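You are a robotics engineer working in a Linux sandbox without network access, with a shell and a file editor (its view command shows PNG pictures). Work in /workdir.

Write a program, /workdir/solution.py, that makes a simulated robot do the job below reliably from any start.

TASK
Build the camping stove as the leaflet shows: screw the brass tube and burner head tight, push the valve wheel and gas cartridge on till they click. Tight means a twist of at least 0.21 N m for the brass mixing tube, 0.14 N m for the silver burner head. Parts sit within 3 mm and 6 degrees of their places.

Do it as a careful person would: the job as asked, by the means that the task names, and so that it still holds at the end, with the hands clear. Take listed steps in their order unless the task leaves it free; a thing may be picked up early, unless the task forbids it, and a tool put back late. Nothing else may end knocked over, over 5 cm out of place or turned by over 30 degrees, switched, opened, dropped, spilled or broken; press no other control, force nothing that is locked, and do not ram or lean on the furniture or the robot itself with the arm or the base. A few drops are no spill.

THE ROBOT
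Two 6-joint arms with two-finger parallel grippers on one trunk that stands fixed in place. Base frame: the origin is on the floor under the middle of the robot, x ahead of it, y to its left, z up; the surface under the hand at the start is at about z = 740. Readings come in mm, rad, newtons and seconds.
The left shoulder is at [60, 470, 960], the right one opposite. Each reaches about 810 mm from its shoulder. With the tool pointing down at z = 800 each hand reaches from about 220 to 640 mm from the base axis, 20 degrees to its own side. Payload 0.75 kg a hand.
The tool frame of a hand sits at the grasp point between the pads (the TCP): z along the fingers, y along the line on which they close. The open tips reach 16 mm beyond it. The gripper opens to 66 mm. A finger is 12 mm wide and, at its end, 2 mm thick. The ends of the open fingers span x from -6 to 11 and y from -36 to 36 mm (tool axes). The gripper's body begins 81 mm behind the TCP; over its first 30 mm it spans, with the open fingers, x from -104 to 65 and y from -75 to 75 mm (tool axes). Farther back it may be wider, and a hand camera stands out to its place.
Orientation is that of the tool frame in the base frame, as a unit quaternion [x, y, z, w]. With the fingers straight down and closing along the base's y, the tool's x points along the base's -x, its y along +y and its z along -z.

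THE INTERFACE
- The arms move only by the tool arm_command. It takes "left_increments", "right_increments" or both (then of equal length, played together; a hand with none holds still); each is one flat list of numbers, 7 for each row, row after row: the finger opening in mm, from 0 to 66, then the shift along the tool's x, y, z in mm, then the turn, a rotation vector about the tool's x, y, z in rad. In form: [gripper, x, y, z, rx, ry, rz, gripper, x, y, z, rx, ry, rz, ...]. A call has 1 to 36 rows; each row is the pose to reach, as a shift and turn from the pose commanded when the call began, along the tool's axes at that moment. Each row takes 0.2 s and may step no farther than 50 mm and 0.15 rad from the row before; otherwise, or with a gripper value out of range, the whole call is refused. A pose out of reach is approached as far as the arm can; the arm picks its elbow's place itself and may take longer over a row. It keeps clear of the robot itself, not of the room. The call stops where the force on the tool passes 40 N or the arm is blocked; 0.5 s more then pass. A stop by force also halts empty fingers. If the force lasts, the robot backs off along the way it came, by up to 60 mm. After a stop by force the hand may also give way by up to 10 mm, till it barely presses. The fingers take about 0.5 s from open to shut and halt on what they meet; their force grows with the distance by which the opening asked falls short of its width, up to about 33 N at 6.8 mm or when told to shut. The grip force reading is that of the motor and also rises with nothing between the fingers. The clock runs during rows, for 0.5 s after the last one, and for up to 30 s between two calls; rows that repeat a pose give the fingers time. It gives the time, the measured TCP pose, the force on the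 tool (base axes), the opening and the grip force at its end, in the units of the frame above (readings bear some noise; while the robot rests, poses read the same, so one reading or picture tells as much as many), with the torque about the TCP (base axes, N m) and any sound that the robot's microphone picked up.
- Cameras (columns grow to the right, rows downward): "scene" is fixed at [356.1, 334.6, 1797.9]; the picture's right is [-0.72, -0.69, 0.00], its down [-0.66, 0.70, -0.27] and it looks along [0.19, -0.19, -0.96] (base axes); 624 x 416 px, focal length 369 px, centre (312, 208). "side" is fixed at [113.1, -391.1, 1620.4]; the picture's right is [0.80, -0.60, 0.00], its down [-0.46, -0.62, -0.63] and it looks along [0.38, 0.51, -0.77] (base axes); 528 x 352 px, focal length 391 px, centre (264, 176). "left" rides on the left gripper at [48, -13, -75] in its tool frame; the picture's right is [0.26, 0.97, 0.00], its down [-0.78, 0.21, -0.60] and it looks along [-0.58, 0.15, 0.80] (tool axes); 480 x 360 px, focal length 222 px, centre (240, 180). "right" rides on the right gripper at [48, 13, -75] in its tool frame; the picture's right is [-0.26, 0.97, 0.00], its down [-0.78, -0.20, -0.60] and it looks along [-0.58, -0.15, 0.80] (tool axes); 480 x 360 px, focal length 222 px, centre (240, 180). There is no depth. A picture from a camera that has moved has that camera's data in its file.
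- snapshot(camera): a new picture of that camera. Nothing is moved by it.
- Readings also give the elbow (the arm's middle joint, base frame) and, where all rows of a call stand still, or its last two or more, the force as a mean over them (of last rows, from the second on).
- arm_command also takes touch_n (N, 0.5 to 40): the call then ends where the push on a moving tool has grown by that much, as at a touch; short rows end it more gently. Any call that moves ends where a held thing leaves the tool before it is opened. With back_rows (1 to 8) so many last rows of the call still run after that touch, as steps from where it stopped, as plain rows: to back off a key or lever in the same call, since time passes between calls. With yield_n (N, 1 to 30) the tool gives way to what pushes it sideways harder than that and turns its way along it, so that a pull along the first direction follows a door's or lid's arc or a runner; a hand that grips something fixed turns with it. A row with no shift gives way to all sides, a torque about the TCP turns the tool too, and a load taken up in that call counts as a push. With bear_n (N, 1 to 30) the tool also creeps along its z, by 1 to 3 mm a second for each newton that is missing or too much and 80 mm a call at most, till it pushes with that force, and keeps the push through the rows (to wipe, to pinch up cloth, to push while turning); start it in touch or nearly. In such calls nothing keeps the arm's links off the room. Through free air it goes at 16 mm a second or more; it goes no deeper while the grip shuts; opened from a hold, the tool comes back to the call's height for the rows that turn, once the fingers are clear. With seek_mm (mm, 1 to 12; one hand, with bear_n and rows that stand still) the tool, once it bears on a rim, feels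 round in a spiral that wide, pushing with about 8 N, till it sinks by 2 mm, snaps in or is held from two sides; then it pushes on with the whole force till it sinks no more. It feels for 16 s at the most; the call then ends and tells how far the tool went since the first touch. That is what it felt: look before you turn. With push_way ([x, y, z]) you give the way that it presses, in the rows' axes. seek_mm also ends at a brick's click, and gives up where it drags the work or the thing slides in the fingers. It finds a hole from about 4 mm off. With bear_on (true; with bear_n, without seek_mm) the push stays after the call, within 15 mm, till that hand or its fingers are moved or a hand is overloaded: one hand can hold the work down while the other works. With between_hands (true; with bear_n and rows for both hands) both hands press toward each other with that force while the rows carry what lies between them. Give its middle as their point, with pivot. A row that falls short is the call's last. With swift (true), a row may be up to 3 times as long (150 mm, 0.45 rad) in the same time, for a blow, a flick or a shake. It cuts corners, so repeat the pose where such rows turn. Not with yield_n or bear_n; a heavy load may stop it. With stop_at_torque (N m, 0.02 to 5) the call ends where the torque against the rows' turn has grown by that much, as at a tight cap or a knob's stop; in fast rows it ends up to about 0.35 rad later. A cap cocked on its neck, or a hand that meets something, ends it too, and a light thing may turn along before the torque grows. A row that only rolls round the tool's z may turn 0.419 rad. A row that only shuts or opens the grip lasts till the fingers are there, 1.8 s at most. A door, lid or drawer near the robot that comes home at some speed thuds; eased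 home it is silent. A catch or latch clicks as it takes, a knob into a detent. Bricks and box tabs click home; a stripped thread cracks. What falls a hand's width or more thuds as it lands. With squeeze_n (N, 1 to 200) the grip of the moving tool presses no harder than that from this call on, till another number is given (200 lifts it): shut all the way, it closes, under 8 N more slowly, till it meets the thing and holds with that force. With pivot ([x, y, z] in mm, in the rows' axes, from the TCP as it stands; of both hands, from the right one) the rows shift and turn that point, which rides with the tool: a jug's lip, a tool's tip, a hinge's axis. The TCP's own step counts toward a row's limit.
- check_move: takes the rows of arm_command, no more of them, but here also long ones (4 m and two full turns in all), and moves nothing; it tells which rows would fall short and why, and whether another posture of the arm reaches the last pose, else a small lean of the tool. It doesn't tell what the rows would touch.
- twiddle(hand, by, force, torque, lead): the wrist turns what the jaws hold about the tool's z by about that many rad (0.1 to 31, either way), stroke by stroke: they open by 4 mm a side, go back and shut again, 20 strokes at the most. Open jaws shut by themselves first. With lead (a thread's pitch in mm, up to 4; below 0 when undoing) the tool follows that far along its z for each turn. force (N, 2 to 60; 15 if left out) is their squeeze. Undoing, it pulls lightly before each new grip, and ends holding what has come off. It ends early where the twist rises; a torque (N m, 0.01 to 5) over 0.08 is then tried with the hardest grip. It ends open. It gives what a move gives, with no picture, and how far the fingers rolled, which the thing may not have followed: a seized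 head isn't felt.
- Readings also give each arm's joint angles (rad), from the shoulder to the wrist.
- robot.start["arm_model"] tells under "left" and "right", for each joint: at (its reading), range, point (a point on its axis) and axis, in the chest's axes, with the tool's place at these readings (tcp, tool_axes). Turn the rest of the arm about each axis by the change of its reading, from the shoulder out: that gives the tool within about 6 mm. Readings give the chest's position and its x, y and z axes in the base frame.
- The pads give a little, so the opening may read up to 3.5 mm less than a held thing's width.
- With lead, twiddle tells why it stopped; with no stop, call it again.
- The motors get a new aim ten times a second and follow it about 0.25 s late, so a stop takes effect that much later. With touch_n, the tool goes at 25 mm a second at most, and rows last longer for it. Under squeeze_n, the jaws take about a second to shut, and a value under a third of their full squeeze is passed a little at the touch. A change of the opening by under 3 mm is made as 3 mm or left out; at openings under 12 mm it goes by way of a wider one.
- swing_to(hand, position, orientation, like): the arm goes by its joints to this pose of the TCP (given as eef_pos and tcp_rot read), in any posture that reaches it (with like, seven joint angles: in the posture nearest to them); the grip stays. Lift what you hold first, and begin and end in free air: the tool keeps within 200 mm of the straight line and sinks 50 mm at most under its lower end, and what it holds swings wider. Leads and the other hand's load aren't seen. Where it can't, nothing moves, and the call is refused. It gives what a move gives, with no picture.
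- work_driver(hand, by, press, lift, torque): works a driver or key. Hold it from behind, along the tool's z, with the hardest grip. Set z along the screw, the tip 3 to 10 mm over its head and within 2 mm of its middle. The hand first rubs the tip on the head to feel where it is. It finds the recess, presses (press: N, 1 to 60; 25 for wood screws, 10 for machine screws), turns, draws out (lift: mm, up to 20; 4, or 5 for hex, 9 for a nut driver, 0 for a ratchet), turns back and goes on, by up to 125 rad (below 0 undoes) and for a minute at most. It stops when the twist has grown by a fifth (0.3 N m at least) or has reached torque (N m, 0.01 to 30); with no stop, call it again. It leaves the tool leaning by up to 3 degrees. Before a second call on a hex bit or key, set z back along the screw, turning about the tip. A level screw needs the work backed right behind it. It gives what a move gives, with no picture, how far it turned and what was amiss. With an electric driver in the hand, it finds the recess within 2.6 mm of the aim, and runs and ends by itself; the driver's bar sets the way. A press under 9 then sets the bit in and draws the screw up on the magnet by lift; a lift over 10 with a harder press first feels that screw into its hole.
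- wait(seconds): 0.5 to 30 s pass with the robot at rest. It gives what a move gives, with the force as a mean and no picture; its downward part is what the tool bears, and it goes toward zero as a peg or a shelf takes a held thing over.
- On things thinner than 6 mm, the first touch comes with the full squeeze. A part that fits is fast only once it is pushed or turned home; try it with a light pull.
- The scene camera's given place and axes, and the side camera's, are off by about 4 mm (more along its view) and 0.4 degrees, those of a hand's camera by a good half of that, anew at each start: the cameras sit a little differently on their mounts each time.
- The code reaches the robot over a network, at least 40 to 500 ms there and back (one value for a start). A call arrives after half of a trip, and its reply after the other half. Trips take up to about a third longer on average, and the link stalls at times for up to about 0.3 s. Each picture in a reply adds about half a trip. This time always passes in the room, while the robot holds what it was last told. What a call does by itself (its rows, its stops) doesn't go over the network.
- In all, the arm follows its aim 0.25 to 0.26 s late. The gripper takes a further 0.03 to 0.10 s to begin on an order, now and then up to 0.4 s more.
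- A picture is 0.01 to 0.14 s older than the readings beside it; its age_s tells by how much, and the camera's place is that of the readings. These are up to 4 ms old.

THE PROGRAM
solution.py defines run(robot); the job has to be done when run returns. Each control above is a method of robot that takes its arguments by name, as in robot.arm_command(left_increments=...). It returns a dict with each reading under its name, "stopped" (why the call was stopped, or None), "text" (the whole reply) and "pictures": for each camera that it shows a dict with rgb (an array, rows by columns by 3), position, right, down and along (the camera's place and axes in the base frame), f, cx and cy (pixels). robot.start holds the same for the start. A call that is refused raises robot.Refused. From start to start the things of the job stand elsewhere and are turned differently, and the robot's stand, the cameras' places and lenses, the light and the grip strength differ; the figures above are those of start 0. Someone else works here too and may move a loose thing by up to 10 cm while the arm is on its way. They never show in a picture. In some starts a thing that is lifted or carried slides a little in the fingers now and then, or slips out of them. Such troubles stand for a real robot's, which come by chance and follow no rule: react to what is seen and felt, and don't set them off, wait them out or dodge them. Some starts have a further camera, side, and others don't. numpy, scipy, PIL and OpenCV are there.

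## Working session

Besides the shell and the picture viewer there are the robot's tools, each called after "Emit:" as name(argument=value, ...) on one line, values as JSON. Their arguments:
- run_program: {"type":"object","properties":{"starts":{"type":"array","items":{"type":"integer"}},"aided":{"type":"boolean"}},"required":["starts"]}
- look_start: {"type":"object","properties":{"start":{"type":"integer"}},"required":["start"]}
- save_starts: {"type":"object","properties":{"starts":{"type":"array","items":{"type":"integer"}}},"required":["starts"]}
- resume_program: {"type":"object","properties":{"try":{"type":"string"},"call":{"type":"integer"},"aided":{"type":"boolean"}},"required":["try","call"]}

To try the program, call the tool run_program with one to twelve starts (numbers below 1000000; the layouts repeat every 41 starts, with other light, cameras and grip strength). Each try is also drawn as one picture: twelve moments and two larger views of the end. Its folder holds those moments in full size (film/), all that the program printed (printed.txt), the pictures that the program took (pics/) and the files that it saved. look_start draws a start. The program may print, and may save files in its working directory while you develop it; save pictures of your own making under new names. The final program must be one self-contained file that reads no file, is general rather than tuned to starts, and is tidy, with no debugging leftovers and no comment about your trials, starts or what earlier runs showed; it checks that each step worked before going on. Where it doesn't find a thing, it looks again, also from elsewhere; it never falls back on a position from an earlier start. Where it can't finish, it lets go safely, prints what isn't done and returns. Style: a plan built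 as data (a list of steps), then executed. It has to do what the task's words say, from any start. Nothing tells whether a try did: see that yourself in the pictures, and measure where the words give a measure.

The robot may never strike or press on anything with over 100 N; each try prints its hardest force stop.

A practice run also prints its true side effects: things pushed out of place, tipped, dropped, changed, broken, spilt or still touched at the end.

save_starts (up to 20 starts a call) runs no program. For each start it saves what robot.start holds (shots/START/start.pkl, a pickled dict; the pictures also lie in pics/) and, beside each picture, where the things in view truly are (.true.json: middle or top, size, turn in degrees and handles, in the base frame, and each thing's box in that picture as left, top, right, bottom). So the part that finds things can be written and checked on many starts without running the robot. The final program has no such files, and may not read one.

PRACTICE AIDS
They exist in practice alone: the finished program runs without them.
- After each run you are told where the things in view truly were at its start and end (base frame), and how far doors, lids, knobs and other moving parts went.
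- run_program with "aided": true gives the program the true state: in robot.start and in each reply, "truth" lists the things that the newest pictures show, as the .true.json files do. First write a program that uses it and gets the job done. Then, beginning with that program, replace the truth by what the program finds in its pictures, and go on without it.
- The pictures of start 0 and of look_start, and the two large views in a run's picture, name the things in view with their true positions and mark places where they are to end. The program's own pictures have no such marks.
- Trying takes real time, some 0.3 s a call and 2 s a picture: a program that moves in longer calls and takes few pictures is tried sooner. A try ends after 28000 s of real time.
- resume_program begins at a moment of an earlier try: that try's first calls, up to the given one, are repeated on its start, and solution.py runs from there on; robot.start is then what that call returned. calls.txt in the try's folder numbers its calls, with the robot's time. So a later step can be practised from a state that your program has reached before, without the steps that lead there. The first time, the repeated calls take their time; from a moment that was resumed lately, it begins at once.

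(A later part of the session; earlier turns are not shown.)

```bash
cd /workdir/src; cat a_geom.py b_vis.py
```

```text
import itertools
from functools import cached_property, lru_cache

import cv2
import numpy as np
from scipy.linalg import block_diag
from scipy.spatial import ConvexHull
from scipy.spatial.transform import Rotation

# ---------------------------------------------------------------- poses (4 x 4, mm and rad)
EX, EY, EZ = np.eye(3)
DEG = np.pi / 180


def unit(v):
    return np.asarray(v, float) / np.linalg.norm(v)


def rot(v):
    """Rotation matrix of a rotation vector."""
    return cv2.Rodrigues(np.asarray(v, float))[0]


def rotvec(R):
    return Rotation.from_matrix(R[:3, :3]).as_rotvec()


def pose(p=(0, 0, 0), R=None):
    T = np.eye(4)
    T[:3, 3] = p
    if R is not None:
        T[:3, :3] = R
    return T


def shift(x=0.0, y=0.0, z=0.0):
    return pose((x, y, z))


def turn(axis, angle):
    return pose(R=rot(np.asarray(axis) * angle))


def nudge(x):
    """Pose of a shift x[:3] and a rotation vector x[3:6]."""
    return pose(x[:3], rot(x[3:6]))


def gap(A, B):
    """Shift and rotation vector that lead from A to B, in the axes of A."""
    D = inv(A) @ B
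    return np.r_[D[:3, 3], rotvec(D)]


def inv(T):
    return pose(-T[:3, :3].T @ T[:3, 3], T[:3, :3].T)


def put(T, points):
    return np.asarray(points, float) @ T[:3, :3].T + T[:3, 3]


def wrap(a, period=2 * np.pi):
    return (a + period / 2) % period - period / 2


def ring(radius, n, z=0.0, phase=0.0):
    a = phase + np.arange(n) * 2 * np.pi / n
    return np.c_[radius * np.cos(a), radius * np.sin(a), np.full(n, z)]


def oblong(x, y, z):
    """Corners of a level rectangle with half sides x and y."""
    return np.array([[x, y, z], [-x, y, z], [-x, -y, z], [x, -y, z]], float)


# ---------------------------------------------------------------- shapes
class Shape:
    """A rigid form: edges and round sides that show, and convex blocks that hide and collide."""

    def __init__(self, step=2.5):
        self.step = step
        self.edges = np.zeros((0, 2, 3))
        self.cones = []
        self.blocks = []
        self.skin = np.zeros((0, 3))

    def _points(self, points, tangents):
        self.edges = np.concatenate([self.edges, np.stack([points, tangents], 1)])
        return self

    def line(self, a, b):
        a, b = np.asarray(a, float), np.asarray(b, float)
        n = max(1, int(np.linalg.norm(b - a) / self.step + 0.137))
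        t = (np.arange(n)[:, None] + 0.75) / (n + 0.5)
        return self._points(a + t * (b - a), np.tile(unit(b - a), (n, 1)))

    def loop(self, corners):
        for a, b in zip(corners, np.roll(corners, -1, 0)):
            self.line(a, b)
        return self

    def circle(self, radius, z):
        n = max(10, int(2 * np.pi * radius / self.step + 0.137))
        return self._points(ring(radius, n, z), ring(1, n, 0, np.pi / 2))

    def block(self, *corners):
        corners = np.vstack(corners)
        hull = ConvexHull(corners)
        middle = corners.mean(0)
        radius = np.linalg.norm(corners - middle, axis=1).max()
        self.blocks.append((np.unique(hull.equations.round(4), axis=0), middle, radius))
        skin, step = [self.skin, corners], max(3.0, radius / 10)
        for face, (ends, others) in enumerate(zip(hull.simplices, hull.neighbors)):
            for k, other in enumerate(others):
                if other > face and hull.equations[face, :3] @ hull.equations[other, :3] < 0.9999:
                    a, b = corners[np.delete(ends, k)]
                    skin.append(np.linspace(a, b, int(np.linalg.norm(b - a) / step) + 2)[1:-1])
        self.skin = np.vstack(skin)
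        return self

    def prism(self, top, foot, foot_edges=True):
        self.loop(top).block(top, foot)
        for a, b in zip(top, foot):
            self.line(a, b)
        return self.loop(foot) if foot_edges else self

    def box(self, x, y, z, foot_edges=True):
        """A box between the given pairs of bounds."""
        flat = np.array([[x[1], y[1]], [x[0], y[1]], [x[0], y[0]], [x[1], y[0]]], float)
        return self.prism(np.c_[flat, [z[1]] * 4], np.c_[flat, [z[0]] * 4], foot_edges)

    def rounded_box(self, x, y, z, r):
        """A box with rounded edges, which show only where they are its outline."""
        low, high = np.array([x, y, z], float).T + [[r], [-r]]
        inner = np.array([[a, b, c] for a in (low[0], high[0]) for b in (low[1], high[1]) for c in (low[2], high[2])])
        for i, j in [(i, i + k) for k in (1, 2, 4) for i in range(8) if not i & k]:
            self.cones.append((inner[i], r, inner[j], r))
        return self.block(*[inner + r * np.sign(inner - inner.mean(0)) * d for d in np.eye(3)])

    def cone(self, r0, z0, r1, z1, rims=(True, True), solid=True):
        """A round piece about z, with its two rims as edges."""
        self.cones.append((np.array([0, 0, z0], float), r0, np.array([0, 0, z1], float), r1))
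        for r, z, shown in ((r0, z0, rims[0]), (r1, z1, rims[1])):
            if shown:
                self.circle(r, z)
        n = 16 if max(r0, r1) < 25 else 32
        return self.block(ring(r0, n, z0), ring(r1, n, z1)) if solid else self

    def add(self, other, T=np.eye(4), edges=True):
        R = T[:3, :3]
        if edges:
            self._points(put(T, other.edges[:, 0]), other.edges[:, 1] @ R.T)
            self.cones += [(put(T, a), ra, put(T, b), rb) for a, ra, b, rb in other.cones]
        for planes, middle, radius in other.blocks:
            n = planes[:, :3] @ R.T
            self.blocks.append((np.c_[n, planes[:, 3] - n @ T[:3, 3]], put(T, middle), radius))
        self.skin = np.vstack([self.skin, put(T, other.skin)])
        return self

    def outline(self, eye):
        """Edge points and tangents, with the outlines of the round sides as seen from eye."""
        extra = Shape(self.step)
        for a, ra, b, rb in self.cones:
            height = np.linalg.norm(b - a)
            axis = (b - a) / height
            along = (eye - a) @ axis
            out = eye - a - along * axis
            c = (ra + (rb - ra) * along / height) / max(np.linalg.norm(out), 1e-6)
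            if abs(c) < 0.98:
                for sign in (1, -1):
                    d = c * unit(out) + sign * np.sqrt(1 - c * c) * np.cross(axis, unit(out))
                    extra.line(a + ra * d, b + rb * d)
        both = np.concatenate([self.edges, extra.edges])
        return both[:, 0], both[:, 1]

    def hides(self, eye, points, grow=-0.15):
        """Which of the points lie behind or in a block, grown by so many mm, as seen from eye."""
        hidden = np.zeros(len(points), bool)
        rays = points - eye
        lengths = np.linalg.norm(rays, axis=1)
        for planes, middle, radius in self.blocks:
            radius += 2 * abs(grow)
            along = rays @ (middle - eye) / lengths
            near = np.flatnonzero(~hidden & ((middle - eye) @ (middle - eye) - along ** 2 < radius ** 2))
            if not len(near):
                continue
            start = planes[:, :3] @ eye + planes[:, 3] - grow
            slope = rays[near] @ planes[:, :3].T
            slope[np.abs(slope) < 1e-9] = 1e-9
            t = -start / slope
            enter = np.where(slope < 0, t, 0).max(1).clip(0)
            hidden[near] = enter < np.where(slope > 0, t, 1).min(1).clip(None, 1)
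        return hidden

    def distance(self, points, limit):
        """How far the nearest of the points is from the blocks, up to limit; negative inside."""
        for planes, middle, radius in self.blocks:
            near = points[((points - middle) ** 2).sum(1) < (radius + max(limit, 0)) ** 2]
            if len(near):
                limit = min(limit, (near @ planes[:, :3].T + planes[:, 3]).max(1).min())
        return limit

    @cached_property
    def ball(self):
        """Middle and radius of a sphere round the blocks."""
        middle = (self.skin.min(0) + self.skin.max(0)) / 2
        return middle, np.linalg.norm(self.skin - middle, axis=1).max()


def apart(a, A, b, B, limit):
    """The distance between the shapes a and b in the poses A and B, up to limit."""
    if np.linalg.norm(put(A, a.ball[0]) - put(B, b.ball[0])) > a.ball[1] + b.ball[1] + limit:
        return limit
    for one, other, T in ((a, b, inv(B) @ A), (b, a, inv(A) @ B)):
        points = put(T, one.skin)
        points = points[((points - other.ball[0]) ** 2).sum(1) < (other.ball[1] + max(limit, 0)) ** 2]
        if len(points):
            limit = other.distance(points, limit)
    return limit


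# ---------------------------------------------------------------- pictures
class Picture:
    """A camera picture with the means to find edges in it. Camera axes: right, down, along."""

    def __init__(self, shot):
        self.rgb = np.asarray(shot["rgb"])[..., :3]
        self.f = float(shot["f"])
        self.centre = np.array([shot["cx"] - 0.5, shot["cy"] - 0.5])
        axes = np.array([shot["right"], shot["down"], shot["along"]], float).T
        self.given = pose(shot["position"], Rotation.from_matrix(axes).as_matrix())
        self.size = np.array(self.rgb.shape[1::-1])
        self.smooth = cv2.GaussianBlur(self.rgb.astype(np.float32), (0, 0), 0.6)
        grey = self.rgb.mean(2).astype(np.float32)
        self.grain = float(np.median(np.abs(cv2.Laplacian(grey, cv2.CV_32F)))) / 3
        self._maps = {}

    def project(self, points):
        return self.centre + self.f * points[..., :2] / np.maximum(points[..., 2:], 1.0)

    def ray(self, pixel):
        return np.r_[(np.asarray(pixel) - self.centre) / self.f, 1.0]

    def sample(self, pixels, image=None):
        pixels = pixels.astype(np.float32)
        image = self.smooth if image is None else image
        return cv2.remap(image, pixels[..., 0], pixels[..., 1], cv2.INTER_LINEAR,
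                         borderMode=cv2.BORDER_REPLICATE)

    def faint(self, brightness):
        """The change per pixel that is half way to a clear edge."""
        return 1.0 + 0.7 * self.grain + 0.035 * brightness

    def edge_maps(self, blur):
        """Edge evidence for 8 directions of the edge's normal, spread over blur pixels."""
        if blur not in self._maps:
            gx, gy = (cv2.Sobel(self.smooth, cv2.CV_32F, dx, 1 - dx) / 8 for dx in (1, 0))
            xx, xy, yy = (gx * gx).mean(2), (gx * gy).mean(2), (gy * gy).mean(2)
            angle = 0.5 * np.arctan2(2 * xy, xx - yy)
            power = xx + yy
            power /= power + (1.5 * self.faint(self.smooth.mean(2))) ** 2
            maps = []
            for k in range(8):
                m = (power * np.cos(angle - k * np.pi / 8) ** 8).astype(np.float32)
                m = cv2.GaussianBlur(m, (0, 0), blur) - cv2.GaussianBlur(m, (0, 0), 3 * blur + 3)
                maps.append(m)
            self._maps[blur] = np.array(maps)
        return self._maps[blur]

    def edges_across(self, pixels, normals, reach):
        """Offsets and strengths (0 to 1) of the edges along each normal; strength 0 where none."""
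        offsets = np.arange(-reach - 1, reach + 1.01, 0.5)
        tangents = normals[:, ::-1] * [1, -1]
        base = pixels[:, None] + offsets[:, None] * normals[:, None]
        profile = sum(self.sample(base + t * tangents[:, None]) for t in (-1.6, -0.8, 0, 0.8, 1.6)) / 5
        change = np.sqrt(((profile[:, 2:] - profile[:, :-2]) ** 2).mean(2))
        a, b, c = change[:, :-2], change[:, 1:-1], change[:, 2:]
        peak = (b > a) & (b >= c)
        where = offsets[2:-2] + 0.25 * (c - a) / np.maximum(2 * b - a - c, 1e-6) * peak
        strength = b ** 2 / (b ** 2 + self.faint(profile[:, 2:-2].mean(2)) ** 2)
        nearby = cv2.dilate(b, np.ones((1, 11), np.uint8))
        return where, strength * peak * (b / np.maximum(nearby, 1e-6))


class Fit:
    """Fits a shape to the edges in a picture.

    The shape's pose in the camera is T @ nudge(x), where x is expected near zero with the
    covariance prior. screens lists what may hide it, as (shape, pose in the camera, margin).
    """

    def __init__(self, picture, shape, T, prior, screens=()):
        self.picture, self.shape, self.start, self.screens = picture, shape, T, screens
        self.prior = self.cov = prior
        self.stiffness = np.linalg.inv(prior)
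        self.x = np.zeros(6)
        self.support, self.count = 0.0, 0

    @property
    def T(self):
        return self.start @ nudge(self.x)

    @property
    def surprise(self):
        """How many standard deviations the result lies from what was expected."""
        return np.sqrt(self.x @ self.stiffness @ self.x)

    def visible(self):
        """The edge points in view, with their tangents."""
        picture, T = self.picture, self.T
        eye = inv(T)[:3, 3]
        points, tangents = self.shape.outline(eye)
        local = put(T, points)
        pixels = picture.project(local)
        keep = (local[:, 2] > 25) & (pixels > 4).all(1) & (pixels < picture.size - 5).all(1)
        keep &= np.abs((tangents @ T[:3, :3].T * local).sum(1)) < 0.97 * np.linalg.norm(local, axis=1)
        # Far edges are thinned to about one point in two pixels.
        density = np.minimum(1, self.shape.step * picture.f / local[keep, 2] / 2)
        keep[keep] = np.diff(np.floor(np.r_[0, np.cumsum(density)])) > 0
        keep[keep] = ~self.shape.hides(eye, points[keep])
        for other, S, margin in self.screens:
            back = inv(S)
            keep[keep] = ~other.hides(back[:3, 3], put(back, local[keep]), margin)
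        self.count = int(keep.sum())
        return points[keep], tangents[keep]

    def linear(self, points, tangents):
        """The points' pixels, the normals of their edges, and how the pixels move with x."""
        project, T = self.picture.project, self.T
        pixels = project(put(T, points))
        along = project(put(T, points + 0.01 * tangents)) - pixels
        normals = along[:, ::-1] * [1, -1] / np.maximum(np.linalg.norm(along, axis=1)[:, None], 1e-9)
        slopes = [project(put(self.start @ nudge(self.x + d), points)) - pixels for d in 1e-5 * np.eye(6)]
        return pixels, normals, np.stack(slopes, -1) / 1e-5

    def search(self, tries=600):
        """Random search over the prior, from coarse to fine, for the most edge evidence."""
        rng = np.random.default_rng(1)
        spread, size = self.prior, self.picture.size
        for blur in (10, 6, 3, 1.5):
            pixels, normals, slopes = self.linear(*self.visible())
            if self.count < 8:
                break
            if np.median(np.einsum("nij,jk,nik->n", slopes, self.prior, slopes)) < (0.7 * blur) ** 2:
                continue
            pick = rng.permutation(len(pixels))[:300]
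            bins = np.round(np.arctan2(normals[pick, 1], normals[pick, 0]) * 8 / np.pi).astype(int) % 8
            origin = self.x
            for _ in range(4):
                trial = rng.multivariate_normal(self.x, spread, tries, method="eigh")
                trial[0] = self.x
                at = np.rint(pixels[pick, :, None] + slopes[pick] @ (trial - origin).T).astype(int)
                u, v = at[:, 0].clip(0, size[0] - 1), at[:, 1].clip(0, size[1] - 1)
                score = self.picture.edge_maps(blur)[bins[:, None], v, u].sum(0) * blur / 2
                score -= 0.02 * np.einsum("ni,ij,nj->n", trial, self.stiffness, trial)
                best = trial[np.argsort(-score)[:tries // 16]]
                self.x = best[0]
                away = best - self.x
                spread = 0.8 * away.T @ away / len(best) + 0.2 * spread
            spread = spread + 0.01 * self.prior
        return self

    def refine(self, widths=(2, 1.4, 1, 0.7, 0.7)):
        """Robust least squares on the nearest edges, in ever narrower bands."""
        for n, width in enumerate(widths):
            if n % 2 == 0:
                seen = self.visible()
            if self.count < 8:
                self.x, self.cov, self.support = np.zeros(6), self.prior, 0.0
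                break
            pixels, normals, slopes = self.linear(*seen)
            where, strength = self.picture.edges_across(pixels, normals, np.ceil(2.5 * width + 1))
            J, step = np.einsum("ni,nij->nj", normals, slopes), np.zeros(6)
            for _ in range(4):
                like = (strength * np.exp(-0.5 * ((where - (J @ step)[:, None]) / width) ** 2)) ** 2
                total = like.sum(1) + 1e-9
                share = total / (total + 0.1)
                weight = share * 0.3 / width ** 2
                self.cov = np.linalg.inv(self.stiffness + J.T @ (weight[:, None] * J))
                step = self.cov @ (J.T @ (weight * (like * where).sum(1) / total) - self.stiffness @ self.x)
            self.x = self.x + step
            self.support = share.mean()
        return self
```

```bash
cd /workdir/src; cat c_kin.py d_things.py
```

```text
# ---------------------------------------------------------------- kinematics
class Chain:
    """One arm: waist, shoulder, elbow, forearm roll, wrist bend, wrist roll."""

    USED = [0, 1, 3, 4, 5, 6]
    CRANK = 0.196  # the upper arm leans forward by this at a reading of zero

    def __init__(self, start, side):
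        model = start["arm_model"][side]
        points = np.array(model["point"])
        self.shoulder = np.array(start["chest position"]).round() + points[1]
        self.upper = np.linalg.norm(points[3] - points[1])
        self.fore = np.linalg.norm(points[5] - points[3])
        self.hand = np.linalg.norm(model["tcp"] - points[5])
        mirror = np.sign(model["axis"][0][2])
        self.signs = np.array([mirror, 1, 1, mirror, 1, mirror])
        self.low, self.high = np.array(model["range"])[self.USED].T

    def frames(self, q):
        """The frames of the six joints (each turned by its joint) and of the tool."""
        a = q * self.signs
        steps = [(self.shoulder, EZ), ((0, 0, 0), EY),
                 (self.upper * np.array([np.sin(self.CRANK), 0, np.cos(self.CRANK)]), EY),
                 ((0, 0, self.fore), EZ), ((0, 0, 0), EY), ((0, 0, 0), EZ)]
        T, out = np.eye(4), []
        for (offset, axis), angle in zip(steps, a):
            T = T @ pose(offset, rot(axis * angle))
            out.append(T)
        return out + [T @ shift(z=self.hand)]

    def tool(self, q):
        return self.frames(q)[-1]

    def jacobian(self, q):
        """Shift of the TCP and turn of the tool (base axes) for each joint."""
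        frames = self.frames(q)
        axes = np.array([F[:3, k] * s for F, k, s in zip(frames, (2, 1, 1, 2, 1, 2), self.signs)])
        levers = frames[-1][:3, 3] - np.array([F[:3, 3] for F in frames[:6]])
        return np.vstack([np.cross(axes, levers).T, axes.T])

    def torques(self, q):
        """The torques of the arm's own weight on shoulder and elbow (N m)."""
        frames = self.frames(q)
        reach = np.array([(put(frames[k], (0, 0, z)) - self.shoulder) @ frames[0][:3, 0]
                          for k, z in ((1, 150), (2, 100), (5, 70), (2, 0))])
        return 0.0095 * np.array([reach[:3].sum(), reach[1:3].sum() - 2 * reach[3]])

    def stretch(self, T):
        """Distance from the shoulder to the wrist."""
        return np.linalg.norm(T[:3, 3] - self.hand * T[:3, 2] - self.shoulder)

    def solve(self, T, near=None):
        """Joint angles for a tool pose, elbow up; a pose too far away gives a straight arm."""
        w = T[:3, 3] - self.hand * T[:3, 2] - self.shoulder
        d = np.linalg.norm(w)
        bend = np.arccos(np.clip((d * d - self.upper ** 2 - self.fore ** 2) / (2 * self.upper * self.fore), -1, 1))
        lean = np.arccos(w[2] / d) - np.arctan2(self.fore * np.sin(bend), self.upper + self.fore * np.cos(bend))
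        waist = np.arctan2(w[1], w[0])
        M = (rot(EZ * waist) @ rot(EY * (lean + bend))).T @ T[:3, :3]
        wrist = [np.arctan2(M[1, 2], M[0, 2]), np.arccos(np.clip(M[2, 2], -1, 1)), np.arctan2(M[2, 1], -M[2, 0])]
        q = np.r_[waist, lean - self.CRANK, bend + self.CRANK, wrist] * self.signs
        if near is not None:
            if abs(wrap(q[3] - near[3])) > np.pi / 2:
                q[3:] = q[3] + np.pi, -q[4], q[5] + np.pi
            q = near + wrap(q - near)
        return q


# ---------------------------------------------------------------- the things (mm)
# The board's frame has its origin on the board under the stove's boss; the racks lie toward +y.
def spun(*profile, rims=None, step=1.5):
    """A round shape from (radius, height) pairs; rims tells which of them show as edges."""
    shape = Shape(step)
    rims = rims or [1] * len(profile)
    for k, ((r0, z0), (r1, z1)) in enumerate(zip(profile, profile[1:])):
        if z1 > z0:
            shape.cone(r0, z0, r1, z1, (False, False))
    for (r, z), shown in zip(profile, rims):
        if shown:
            shape.circle(r, z)
    return shape


def plate(outline, half, pieces):
    """A flat part in the x-z plane, made of convex pieces of its outline."""
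    shape = Shape(2.0)
    front, back = (np.insert(np.array(outline, float), 1, y, axis=1) for y in (half, -half))
    for piece in pieces:
        shape.block(front[piece], back[piece])
    for a, b in zip(front, back):
        shape.line(a, b)
    return shape.loop(front).loop(back)


def socket(T, half, mouth, floor):
    """A socket of the dish, whose mouth has the pose T."""
    top = put(T, oblong(*half, 0))
    foot = top - np.outer((top[:, 2] - floor) / T[2, 2], T[:3, 2])
    return Shape(2.0).prism(top, foot).loop(put(T, oblong(*mouth, 0)))


PETAL_RACKS = [shift(50, 125 + 40 * k) for k in range(6)]
ARM_RACKS = [shift(-95, 190 + 50 * k) for k in range(3)]
PETAL_MOUTHS = [turn(EZ, (30 + 60 * k) * DEG) @ shift(53.45, 0, 13.9) @ turn(EY, 17 * DEG) @ turn(EZ, np.pi / 2)
                for k in range(6)]
ARM_MOUTHS = [turn(EZ, 120 * k * DEG) @ shift(39.6, 0, 14.55) for k in range(3)]


def board_shape():
    shape = Shape(2.5).add(Shape(6).box((-165, 165), (-500, 380), (-15, 0), False))
    shape.loop(oblong(66.7, 66.7, 12.45)).loop(oblong(66.7, 66.7, 0)).loop(oblong(56.5, 56.5, 12.45))
    wall = Shape().block(*[oblong(66.7, 5.1, z) + [0, 61.6, 0] for z in (0, 12.45)])
    for k in range(4):
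        shape.add(wall, turn(EZ, k * np.pi / 2))
    for x in (93, 137):
        shape.block(*[oblong(3, 55.5, z) + [x, -245, 0] for z in (0, 6)])
    for racks, x, y, z in ((PETAL_RACKS, 14.56, 6.44, 10.36), (ARM_RACKS, 13.66, 7.0, 11.3)):
        for T in racks:
            shape.add(Shape().box((-x, x), (-y, y), (0, z)), T)
    return shape


def body_shape():
    shape = Shape(2.5).rounded_box((-54, 54), (-54, 54), (0, 38.44), 3.85)
    shape.prism(ring(19.26, 3, 49.2, np.pi / 2), ring(19.26, 3, 38.44, np.pi / 2))
    shape.add(spun((3.67, 49.2), (3.67, 62.7)))
    shape.rounded_box((-13.7, 13.7), (-70, -51), (17.5, 37.1), 1.2)
    shape.rounded_box((-16.8, 16.8), (-107.7, -67.4), (15.6, 52.4), 1.2)
    shape.add(spun((2.9, 52.4), (2.9, 62.5)), shift(y=-94.1))
    return shape.add(spun((22.2, 107.7), (22.2, 120.9), step=2.5), shift(z=33.3) @ turn(EX, np.pi / 2))


def dish_shape():
    """+x points to a corner of the three-cornered hole."""
    shape = spun((64, 0), (64, 3.53), (27.07, 3.53), (27.07, 12), step=2.0).loop(ring(22.7, 3, 12))
    for T in ARM_MOUTHS:
        shape.add(socket(T, (11.9, 4.88), (9.9, 2.87), 3.53))
    for T in PETAL_MOUTHS:
        shape.add(socket(T, (12.45, 4.38), (10.54, 2.33), 3.53))
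    return shape


def petal_shape():
    half = [(9, 0), (9, 11.94), (19.93, 11.94), (29.52, 39.8), (21.93, 53.58), (14.65, 58.08)]
    return plate(half + [(-x, z) for x, z in half[::-1]], 1.0, [[0, 1, 10, 11], list(range(2, 10))])


def pot_arm_shape():
    """+x points to the long end."""
    outline = [(-7.93, 0), (7.93, 0), (7.93, 54.6), (33.9, 60.5), (33.9, 68.4), (-12.9, 68.4),
               (-12.9, 54.6), (-7.93, 54.6)]
    return plate(outline, 1.5, [[0, 1, 2, 7], [2, 3, 4, 5, 6]])


BOARD, BODY, DISH, PETAL, POT_ARM = board_shape(), body_shape(), dish_shape(), petal_shape(), pot_arm_shape()
TUBE = spun((16, 0), (16, 2.66), (9.8, 2.66), (9.8, 26), (5.4, 26), (5.4, 35))
HEAD = spun((21.1, 0.3), (21.1, 10.8), (12, 13.3), rims=[1, 1, 0])
WHEEL = spun((12.5, 0), (12.5, 14.45), (10.7, 16.85))
CARTRIDGE = spun((16.6, 0), (16.6, 8.6), (26, 13.6), (32, 20.6), (32.5, 29.6), (32.5, 184.6),
                 rims=[1, 1, 0, 0, 1, 1], step=3.0)
TABLE = Shape().block(*[oblong(500, 900, z) for z in (-15, -60)])
LEAFLET = Shape().block(oblong(100, 330, -15) + [275, 0, 0], oblong(50, 330, 280) + [345, 0, 0])


@lru_cache(None)
def finger_shape(opening):
    """Both fingers, in the tool's frame."""
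    shape = Shape()
    tip = [(x, y, 17) for x in (-2.5, 9) for y in (0, 2)]
    root = [(-26, 5, -48), (18, 4, -35), (-22, 25, -38), (16, 25, -36), (-26, 25, -75), (20, 25, -75), (-26, 6, -75)]
    knuckle = [(x, y, z) for x, z in ((16, -33), (27, -44), (27, -60), (16, -75)) for y in (4, 25)]
    for side in (1, -1):
        for corners in (tip + root, knuckle):
            shape.block((np.array(corners) + [0, opening / 2, 0]) * [1, side, 1])
    return shape


@lru_cache(None)
def hand_shape(opening):
    """The fingers with the rail, motors and cameras behind them."""
    shape = Shape().add(finger_shape(opening))
    for xs, y, zs in (((-26, 18), 76, (-72, -100)), ((-42, 24), 26, (-100, -215)),
                      ((-107, -40), 25, (-95, -140)), ((18, 65), 27, (-69, -96))):
        shape.block([(x, side * y, z) for x in xs for side in (1, -1) for z in zs])
    return shape
```

```bash
cd /workdir/src; cat e_arm.py f_bench.py
```

```text
# ---------------------------------------------------------------- one arm
class Arm:
    """An arm that learns how its readings err and how far its joints lag behind their commands.

    error holds the joints' offsets (6), their give under the arm's weight (2), the shift of the
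    board (3), the camera's seat (6), and what is left in the present posture (6).
    """

    LASTING = np.r_[[0.015, 0.02, 0.02, 0.03, 0.035, 0.03], 0.002, 0.004, 6, 6, 4, 1.3, 1.0, 2.5, [0.003] * 3]
    PASSING = np.r_[[0.35] * 3, [0.002] * 3]
    BANDS = np.array([2.7, 14, 5.5, 2.5, 4.5, 3.5]) * 1e-3  # friction holds a joint within these
    SCATTER = np.array([1.1, 1.8, 2.3, 2.2, 3.2, 2.0]) * 1e-3  # and this is how evenly it lands

    def __init__(self, robot, side):
        self.robot, self.side, self.reply = robot, side, robot.start
        self.chain = Chain(robot.start, side)
        self.aim = self.q = self.read()
        self.mount = inv(self.chain.tool(self.q)) @ Picture(robot.start["pictures"][side]).given
        self.board = np.eye(4)
        self.opening = 66.0
        self.held = None
        self.forget()
        self.lag = np.c_[np.zeros(6), self.BANDS]
        self.lag_cov = np.array([np.diag([0.007, 0.25 * band]) ** 2 for band in self.BANDS])
        self.way = np.zeros(6)

    def forget(self):
        self.error = np.zeros(23)
        self.cov = np.diag(np.r_[self.LASTING, self.PASSING] ** 2)

    def reading(self, name):
        return np.array(self.reply[f"{self.side}_{name}"])

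    def read(self):
        """The joint angles, refined by the more finely given position."""
        q = self.reading("joint angles")[Chain.USED]
        J, miss = self.chain.jacobian(q)[:3], self.reading("eef_pos") - self.chain.tool(q)[:3, 3]
        return q + J.T @ np.linalg.solve(J @ J.T + 1e4 * np.eye(3), miss)

    # Where the hand truly is, in the board's frame.
    def offsets(self, q, error):
        return error[:6] + np.r_[0, error[6:8] * self.chain.torques(q), 0, 0, 0]

    def tool(self, q=None, error=None):
        q, error = self.q if q is None else q, self.error if error is None else error
        T = self.chain.tool(q + self.offsets(q, error))
        return inv(self.board) @ shift(*error[8:11]) @ T @ nudge(error[17:])

    def seat(self, error=None):
        return self.mount @ nudge((self.error if error is None else error)[11:17])

    def camera(self, error=None):
        return self.tool(error=error) @ self.seat(error)

    def solve(self, T, near=None):
        """The readings at which the tool has the pose T, or None where the arm can't take it."""
        goal = shift(*-self.error[8:11]) @ self.board @ T @ inv(nudge(self.error[17:]))
        if self.chain.stretch(goal) > 603:
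            return None
        q = self.chain.solve(goal, near)
        q = q - self.offsets(q, self.error)
        inside = (q > self.chain.low + 0.04).all() and (q < self.chain.high - 0.04).all()
        return q if inside and abs(q[4]) > 0.12 else None

    def expect(self):
        """How the board, as the camera sees it, shifts with the errors."""
        here = self.camera()
        steps = 1e-5 * np.eye(23)
        return np.array([gap(inv(here), inv(self.camera(self.error + d))) for d in steps]).T / 1e-5

    def learn(self, fit, J):
        gain = self.cov @ J.T @ fit.stiffness
        self.error = self.error + gain @ fit.x
        self.cov = self.cov - gain @ (fit.prior - fit.cov) @ gain.T

    # Moving.
    def note(self, reply):
        """Takes in new readings."""
        self.reply, before = reply, self.q
        self.q = self.read()
        keep = np.r_[np.ones(17), np.full(6, np.exp(-np.abs(self.q - before).sum()))]
        self.error = self.error * keep
        self.cov = self.cov * np.outer(keep, keep) + np.diag((1 - keep ** 2) * np.r_[self.LASTING, self.PASSING] ** 2)

    def send(self, aims, **options):
        """Commands these joint angles, one row each; tells why the robot stopped, if it did."""
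        for first in range(0, len(aims), 20):
            part, origin = aims[first:first + 20], self.chain.tool(self.aim)
            rows = [float(v) for q in part for v in (self.opening, *gap(origin, self.chain.tool(q)))]
            self.note(self.robot.arm_command(**{f"{self.side}_increments": rows}, **options))
            self.aim = part[-1]
            if self.reply["stopped"]:
                self.aim, self.way = self.q, np.zeros(6)
                self.lag_cov[:, 0, 0] += 0.005 ** 2
                return self.reply["stopped"]
        return None

    def follow(self, path, pace=1.0, rest=1, free=True, **options):
        """Goes through these readings. Each joint's command leads by the lag that is expected."""
        path = np.array([self.q, *path])
        poses = [self.chain.tool(q) for q in path]
        steps = np.array([gap(A, B) for A, B in zip(poses, poses[1:])])
        reach = np.abs(np.diff(path, axis=0))
        cost = np.maximum(np.linalg.norm(steps[:, :3], axis=1) / 30, np.linalg.norm(steps[:, 3:], axis=1) / 0.11)
        cost = np.maximum(cost, np.maximum(reach[:, :3].sum(1) / 0.07, reach[:, 3:].sum(1) / 0.13))
        clock = np.r_[0, np.cumsum(cost / pace)]
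        ticks = [clock[-1]]
        for step in np.minimum(1, 0.2 * 1.6 ** np.minimum(np.arange(999), 9)):
            if ticks[0] - step <= 0:
                break
            ticks.insert(0, ticks[0] - step)
        aims, aim, at, moved = [], self.aim, self.q, np.zeros(6, bool)
        for t in ticks:
            q = np.array([np.interp(t, clock, column) for column in path.T])
            go = np.abs(q - at) > 0.0008
            go |= moved & ((q - at) * self.way > 0)
            self.way = np.where(go, np.sign(q - at), self.way)
            new = np.where(go, q + self.lag[:, 0] + self.way * self.lag[:, 1], aim)
            aims += self.between(aim, new)
            aim, at, moved = new, np.where(go, q, at), moved | go
        travel = reach.sum(0)
        stopped = self.send(aims + [aim] * rest, **options)
        if free and not stopped:
            for j in np.flatnonzero(moved):
                h, P = np.array([1, self.way[j]]), self.lag_cov[j]
                P += np.diag([0.003 ** 2 * min(travel.sum(), 2) + 0.0004 ** 2, (0.03 * self.BANDS[j]) ** 2])
                gain = P @ h / (h @ P @ h + (self.SCATTER[j] + 0.01 * min(travel[j], 0.1)) ** 2)
                self.lag[j] += gain * (aim[j] - self.q[j] - h @ self.lag[j])
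                P -= np.outer(gain, h @ P)
        return stopped

    def between(self, a, b):
        """Rows from a to b that are short enough."""
        step = gap(self.chain.tool(a), self.chain.tool(b))
        n = int(max(np.linalg.norm(step[:3]) / 47, np.linalg.norm(step[3:]) / 0.14)) + 1
        return [a + (b - a) * (k + 1) / n for k in range(n)]

    def line(self, T, start=None):
        """The readings along a straight way of the tool to T, and whether the arm gets all the way."""
        q = self.q if start is None else start
        A = self.tool(q)
        step = gap(A, T)
        n = int(max(np.linalg.norm(step[:3]) / 8, np.linalg.norm(step[3:]) / 0.05)) + 1
        path = []
        for k in range(n):
            q = self.solve(A @ nudge(step * (k + 1) / n), q)
            if q is None:
                break
            path.append(q)
        return path, len(path) == n

    def glide(self, T, partly=False, **options):
        """Moves the tool straight to T, or, if partly will do, as far as it gets."""
        path, whole = self.line(T)
        if not (whole or partly):
            raise Trouble(f"the {self.side} hand can't reach that far")
        return self.follow(path, **options) if path else None

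    def relax(self):
        """Commands the posture that the arm has come to, so that it no longer presses."""
        self.send(self.between(self.aim, self.q + self.lag[:, 0]))
        self.way = np.zeros(6)

    def trim(self, goal, lead, slack):
        """The readings that best bring the frame lead (in the tool) to goal, and the present misfit.

        Each joint that moves adds its scatter, so only those are used that are worth it.
        """
        here = self.tool() @ lead
        miss = gap(here, goal) / slack
        J = np.array([gap(here, self.tool(self.q + d) @ lead) / slack for d in 1e-5 * np.eye(6)]).T / 1e-5
        noise = (J ** 2).sum(0) * self.SCATTER ** 2
        best = miss @ miss, np.zeros(6)
        for used in itertools.product((0, 1), repeat=6):
            A = J * used
            step = np.linalg.solve(A.T @ A + np.eye(6) / 0.05 ** 2, A.T @ miss)
            cost = ((miss - J @ step) ** 2).sum() + 0.6 * noise @ used
            best = min(best, (cost, step), key=lambda pair: pair[0])
        return self.q + best[1], miss @ miss

    def settle(self, goal, lead=np.eye(4), slack=(0.7, 0.7, 0.9), tries=3):
        """Corrects the posture till the frame lead is within slack (mm, its own axes) of goal."""
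        for _ in range(tries):
            q, misfit = self.trim(goal, lead, np.r_[slack, [0.015] * 3])
            if misfit < 2 or np.abs(q - self.q).max() < 0.0008:
                break
            self.follow([q])

    def grip(self, opening, **options):
        """Opens or shuts the fingers; gives the gap that they come to."""
        self.opening = float(opening)
        self.send([self.aim] * 4, **options)
        return float(self.reading("finger_gap"))


# ---------------------------------------------------------------- the bench
class Trouble(Exception):
    """Something went wrong that calls for another attempt."""


def spread(x, y, z, rx, ry, rz):
    """Covariance of a pose from its standard deviations (mm and degrees)."""
    return np.diag([x, y, z, rx * DEG, ry * DEG, rz * DEG]) ** 2


def carried(cov, T):
    """A pose covariance in the axes of a frame that has the pose T in the former one."""
    R, (x, y, z) = T[:3, :3], T[:3, 3]
    A = block_diag(R.T, R.T)
    A[:3, 3:] = -R.T @ np.array([[0, -z, y], [z, 0, -x], [-y, x, 0]])
    return A @ cov @ A.T


class Thing:
    """A thing with its pose on what bears it: the board, another thing, or a hand."""

    def __init__(self, name, shape, T, cov=None, landmark=False):
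        self.name, self.shape, self.landmark = name, shape, landmark
        self.bearer, self.rest = None, T
        self.cov = spread(0.1, 0.1, 0.1, 0.1, 0.1, 0.1) if cov is None else cov

    @property
    def T(self):
        if self.bearer is None:
            return self.rest
        return (self.bearer.tool() if isinstance(self.bearer, Arm) else self.bearer.T) @ self.rest

    def within(self, other):
        """Whether this is the other thing or is borne by it."""
        return self is other or isinstance(self.bearer, Thing) and self.bearer.within(other)

    def lay(self, bearer, cov, T=None):
        T = self.T if T is None else T
        self.bearer, self.rest, self.cov = bearer, np.eye(4), cov
        self.rest = inv(self.T) @ T


class Bench:
    """What is known of the things, and the means to look at them and to keep clear of them."""

    def __init__(self, robot):
        self.robot = robot
        self.arms = self.left, self.right = Arm(robot, "left"), Arm(robot, "right")
        self.things = {}
        self.add("table", TABLE, np.eye(4))
        self.add("leaflet", LEAFLET, np.eye(4))
        self.add("board", BOARD, np.eye(4), landmark=True)
        self.add("body", BODY, np.eye(4), landmark=True)
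        self.add("cartridge", CARTRIDGE, shift(115, -141.9, 32.5) @ turn(EX, np.pi / 2))
        for k, T in enumerate(PETAL_RACKS):
            self.add(f"petal {k + 1}", PETAL, T @ turn(EX, 2.16 * DEG), landmark=True)
        for k, T in enumerate(ARM_RACKS):
            self.add(f"pot arm {k + 1}", POT_ARM, T @ turn(EX, 2.4 * DEG), landmark=True)

    def add(self, name, *args, **options):
        self.things[name] = Thing(name, *args, **options)

    def other(self, arm):
        return self.left if arm is self.right else self.right

    # Looking.
    def screens(self, arm, without):
        back = inv(arm.camera())
        screens = [(shape(round(float(a.reading("finger_gap")))), back @ a.tool(), 1.5)
                   for shape, a in ((finger_shape, arm), (hand_shape, self.other(arm)))]
        for thing in self.things.values():
            if thing not in without and thing.shape not in (TABLE, LEAFLET):
                doubt = np.sqrt(np.trace(thing.cov[:3, :3]))
                screens.append((thing.shape, back @ thing.T, -0.15 if doubt < 1 else min(doubt, 4)))
        return screens

    def look(self, arm):
        """Takes a picture with the hand's camera and learns from the landmarks where the hand is."""
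        picture = Picture(self.robot.snapshot(camera=arm.side)["pictures"][arm.side])
        arm.q = arm.chain.solve(picture.given @ inv(arm.mount), arm.q)
        landmarks = [thing for thing in self.things.values() if thing.landmark]
        shape = Shape(2.5)
        for thing in landmarks:
            shape.add(thing.shape, thing.T)
        J = arm.expect()
        blur = carried(spread(0.1, 0.1, 0.2, 0.04, 0.04, 0.04), inv(arm.camera()))
        fit = Fit(picture, shape, inv(arm.camera()), J @ arm.cov @ J.T + blur, self.screens(arm, landmarks))
        fit.search(1200).refine()
        picture.located = fit.support > 0.5 and fit.count > 40 and fit.surprise < 6
        if picture.located:
            arm.learn(fit, J)
        TRACE("look", arm, fit)
        return picture

    def fit(self, arm, picture, thing, T=None, cov=None):
        """Fits a thing, with all that it bears, to the hand's picture, near where it is expected."""
        T, cov = thing.T if T is None else T, thing.cov if cov is None else cov
        parts = [part for part in self.things.values() if part.within(thing)]
        shape = Shape(thing.shape.step)
        for part in parts:
            shape.add(part.shape, inv(thing.T) @ part.T)
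        fit = Fit(picture, shape, inv(arm.camera()) @ T, cov, self.screens(arm, parts))
        return fit.search().refine()

    def measure(self, arm, picture, thing, doubt=0, least=0.55):
        """Corrects a thing's pose from the hand's picture; tells whether it was there."""
        fit = self.fit(arm, picture, thing, cov=thing.cov + doubt)
        TRACE(thing.name, arm, fit)
        if fit.support < least or fit.count < 15:
            return False
        thing.rest, thing.cov = thing.rest @ nudge(fit.x), fit.cov
        return True

    # Keeping clear.
    def clearance(self, arm, q, opening=None, load=None, ignore=(), limit=30.0):
        """The least distance from the arm, and from a load (shape, pose in the tool), to other things."""
        T = arm.tool(q)
        bodies = [(hand_shape(round(arm.opening if opening is None else opening)), T)]
        if load:
            bodies.append((load[0], T @ load[1]))
        others = [(thing.shape, thing.T) for thing in self.things.values()
                  if thing not in ignore and thing.bearer is not arm]
        other = self.other(arm)
        if other not in ignore:
            others.append((hand_shape(round(other.opening)), other.tool()))
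        frames = [inv(arm.board) @ F for F in arm.chain.frames(q)]
        links = np.linspace(frames[2][:3, 3], frames[4][:3, 3], 16)
        for shape, S in others:
            for body, B in bodies:
                limit = apart(body, B, shape, S, limit)
            limit = min(limit, shape.distance(put(inv(S), links), limit + 32) - 32)
        return limit

    def clear(self, arm, a, b, margin):
        """Whether the straight way between two postures keeps the margin, or gains it from its ends."""
        load = arm.held and (arm.held.shape, arm.held.rest)
        length = np.abs(b - a) @ [650, 650, 500, 250, 250, 110]
        ends = [self.clearance(arm, q, load=load, limit=margin) for q in (a, b)]
        done = 0.0
        while done < length:
            wanted = min(margin, ends[0] - 2 + 0.05 * done, ends[1] - 2 + 0.05 * (length - done))
            room = self.clearance(arm, a + (b - a) * done / length, load=load, limit=margin + 60)
            if room < wanted:
                return False
            done += max(12, 1.5 * (room - wanted))
        return True

    def route(self, arm, goal, margin=20):
        """A way through free air to a posture: straight, or by way of raised postures."""
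        lifts = [np.array([0, -k * share, k * (share - 1), 0, k, 0]) for k in (0.12, 0.3, 0.5) for share in (1, 1.6)]
        ways = [[]] + [[arm.q + lift, goal + lift] for lift in lifts]
        rng = np.random.default_rng(2)
        for _ in range(60):
            lift = lifts[rng.integers(6)] + rng.normal(0, [0.1, 0.15, 0.2, 0.2, 0.3, 0.2])
            ways.append([arm.q + lift, goal + lift])
        for way in ways:
            stops = [arm.q, *[q.clip(arm.chain.low + 0.1, arm.chain.high - 0.1) for q in way], goal]
            upright = all(q[4] > 0.12 and q[2] > 0.4 for q in way)
            if upright and all(self.clear(arm, a, b, margin) for a, b in zip(stops, stops[1:])):
                return stops[1:]
        raise Trouble(f"no free way for the {arm.side} hand")

    def travel(self, arm, goal):
        stopped = arm.follow(self.route(arm, goal))
        if stopped:
            raise Trouble(f"the {arm.side} hand was stopped: {stopped}")

    def viewpoint(self, arm, point, heading, tilt, distance, row=100):
        """The posture in which the camera sees a point from that far, or None."""
        R = rot(EZ * heading) @ rot(EY * -tilt) @ np.diag([-1.0, 1.0, -1.0])
        offset = put(arm.seat(), unit([0, (row - 180) / 222, 1]) * distance)
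        q = arm.solve(pose(np.asarray(point) - R @ offset, R))
        load = arm.held and (arm.held.shape, arm.held.rest)
        return q if q is not None and self.clearance(arm, q, load=load) > 15 else None
```

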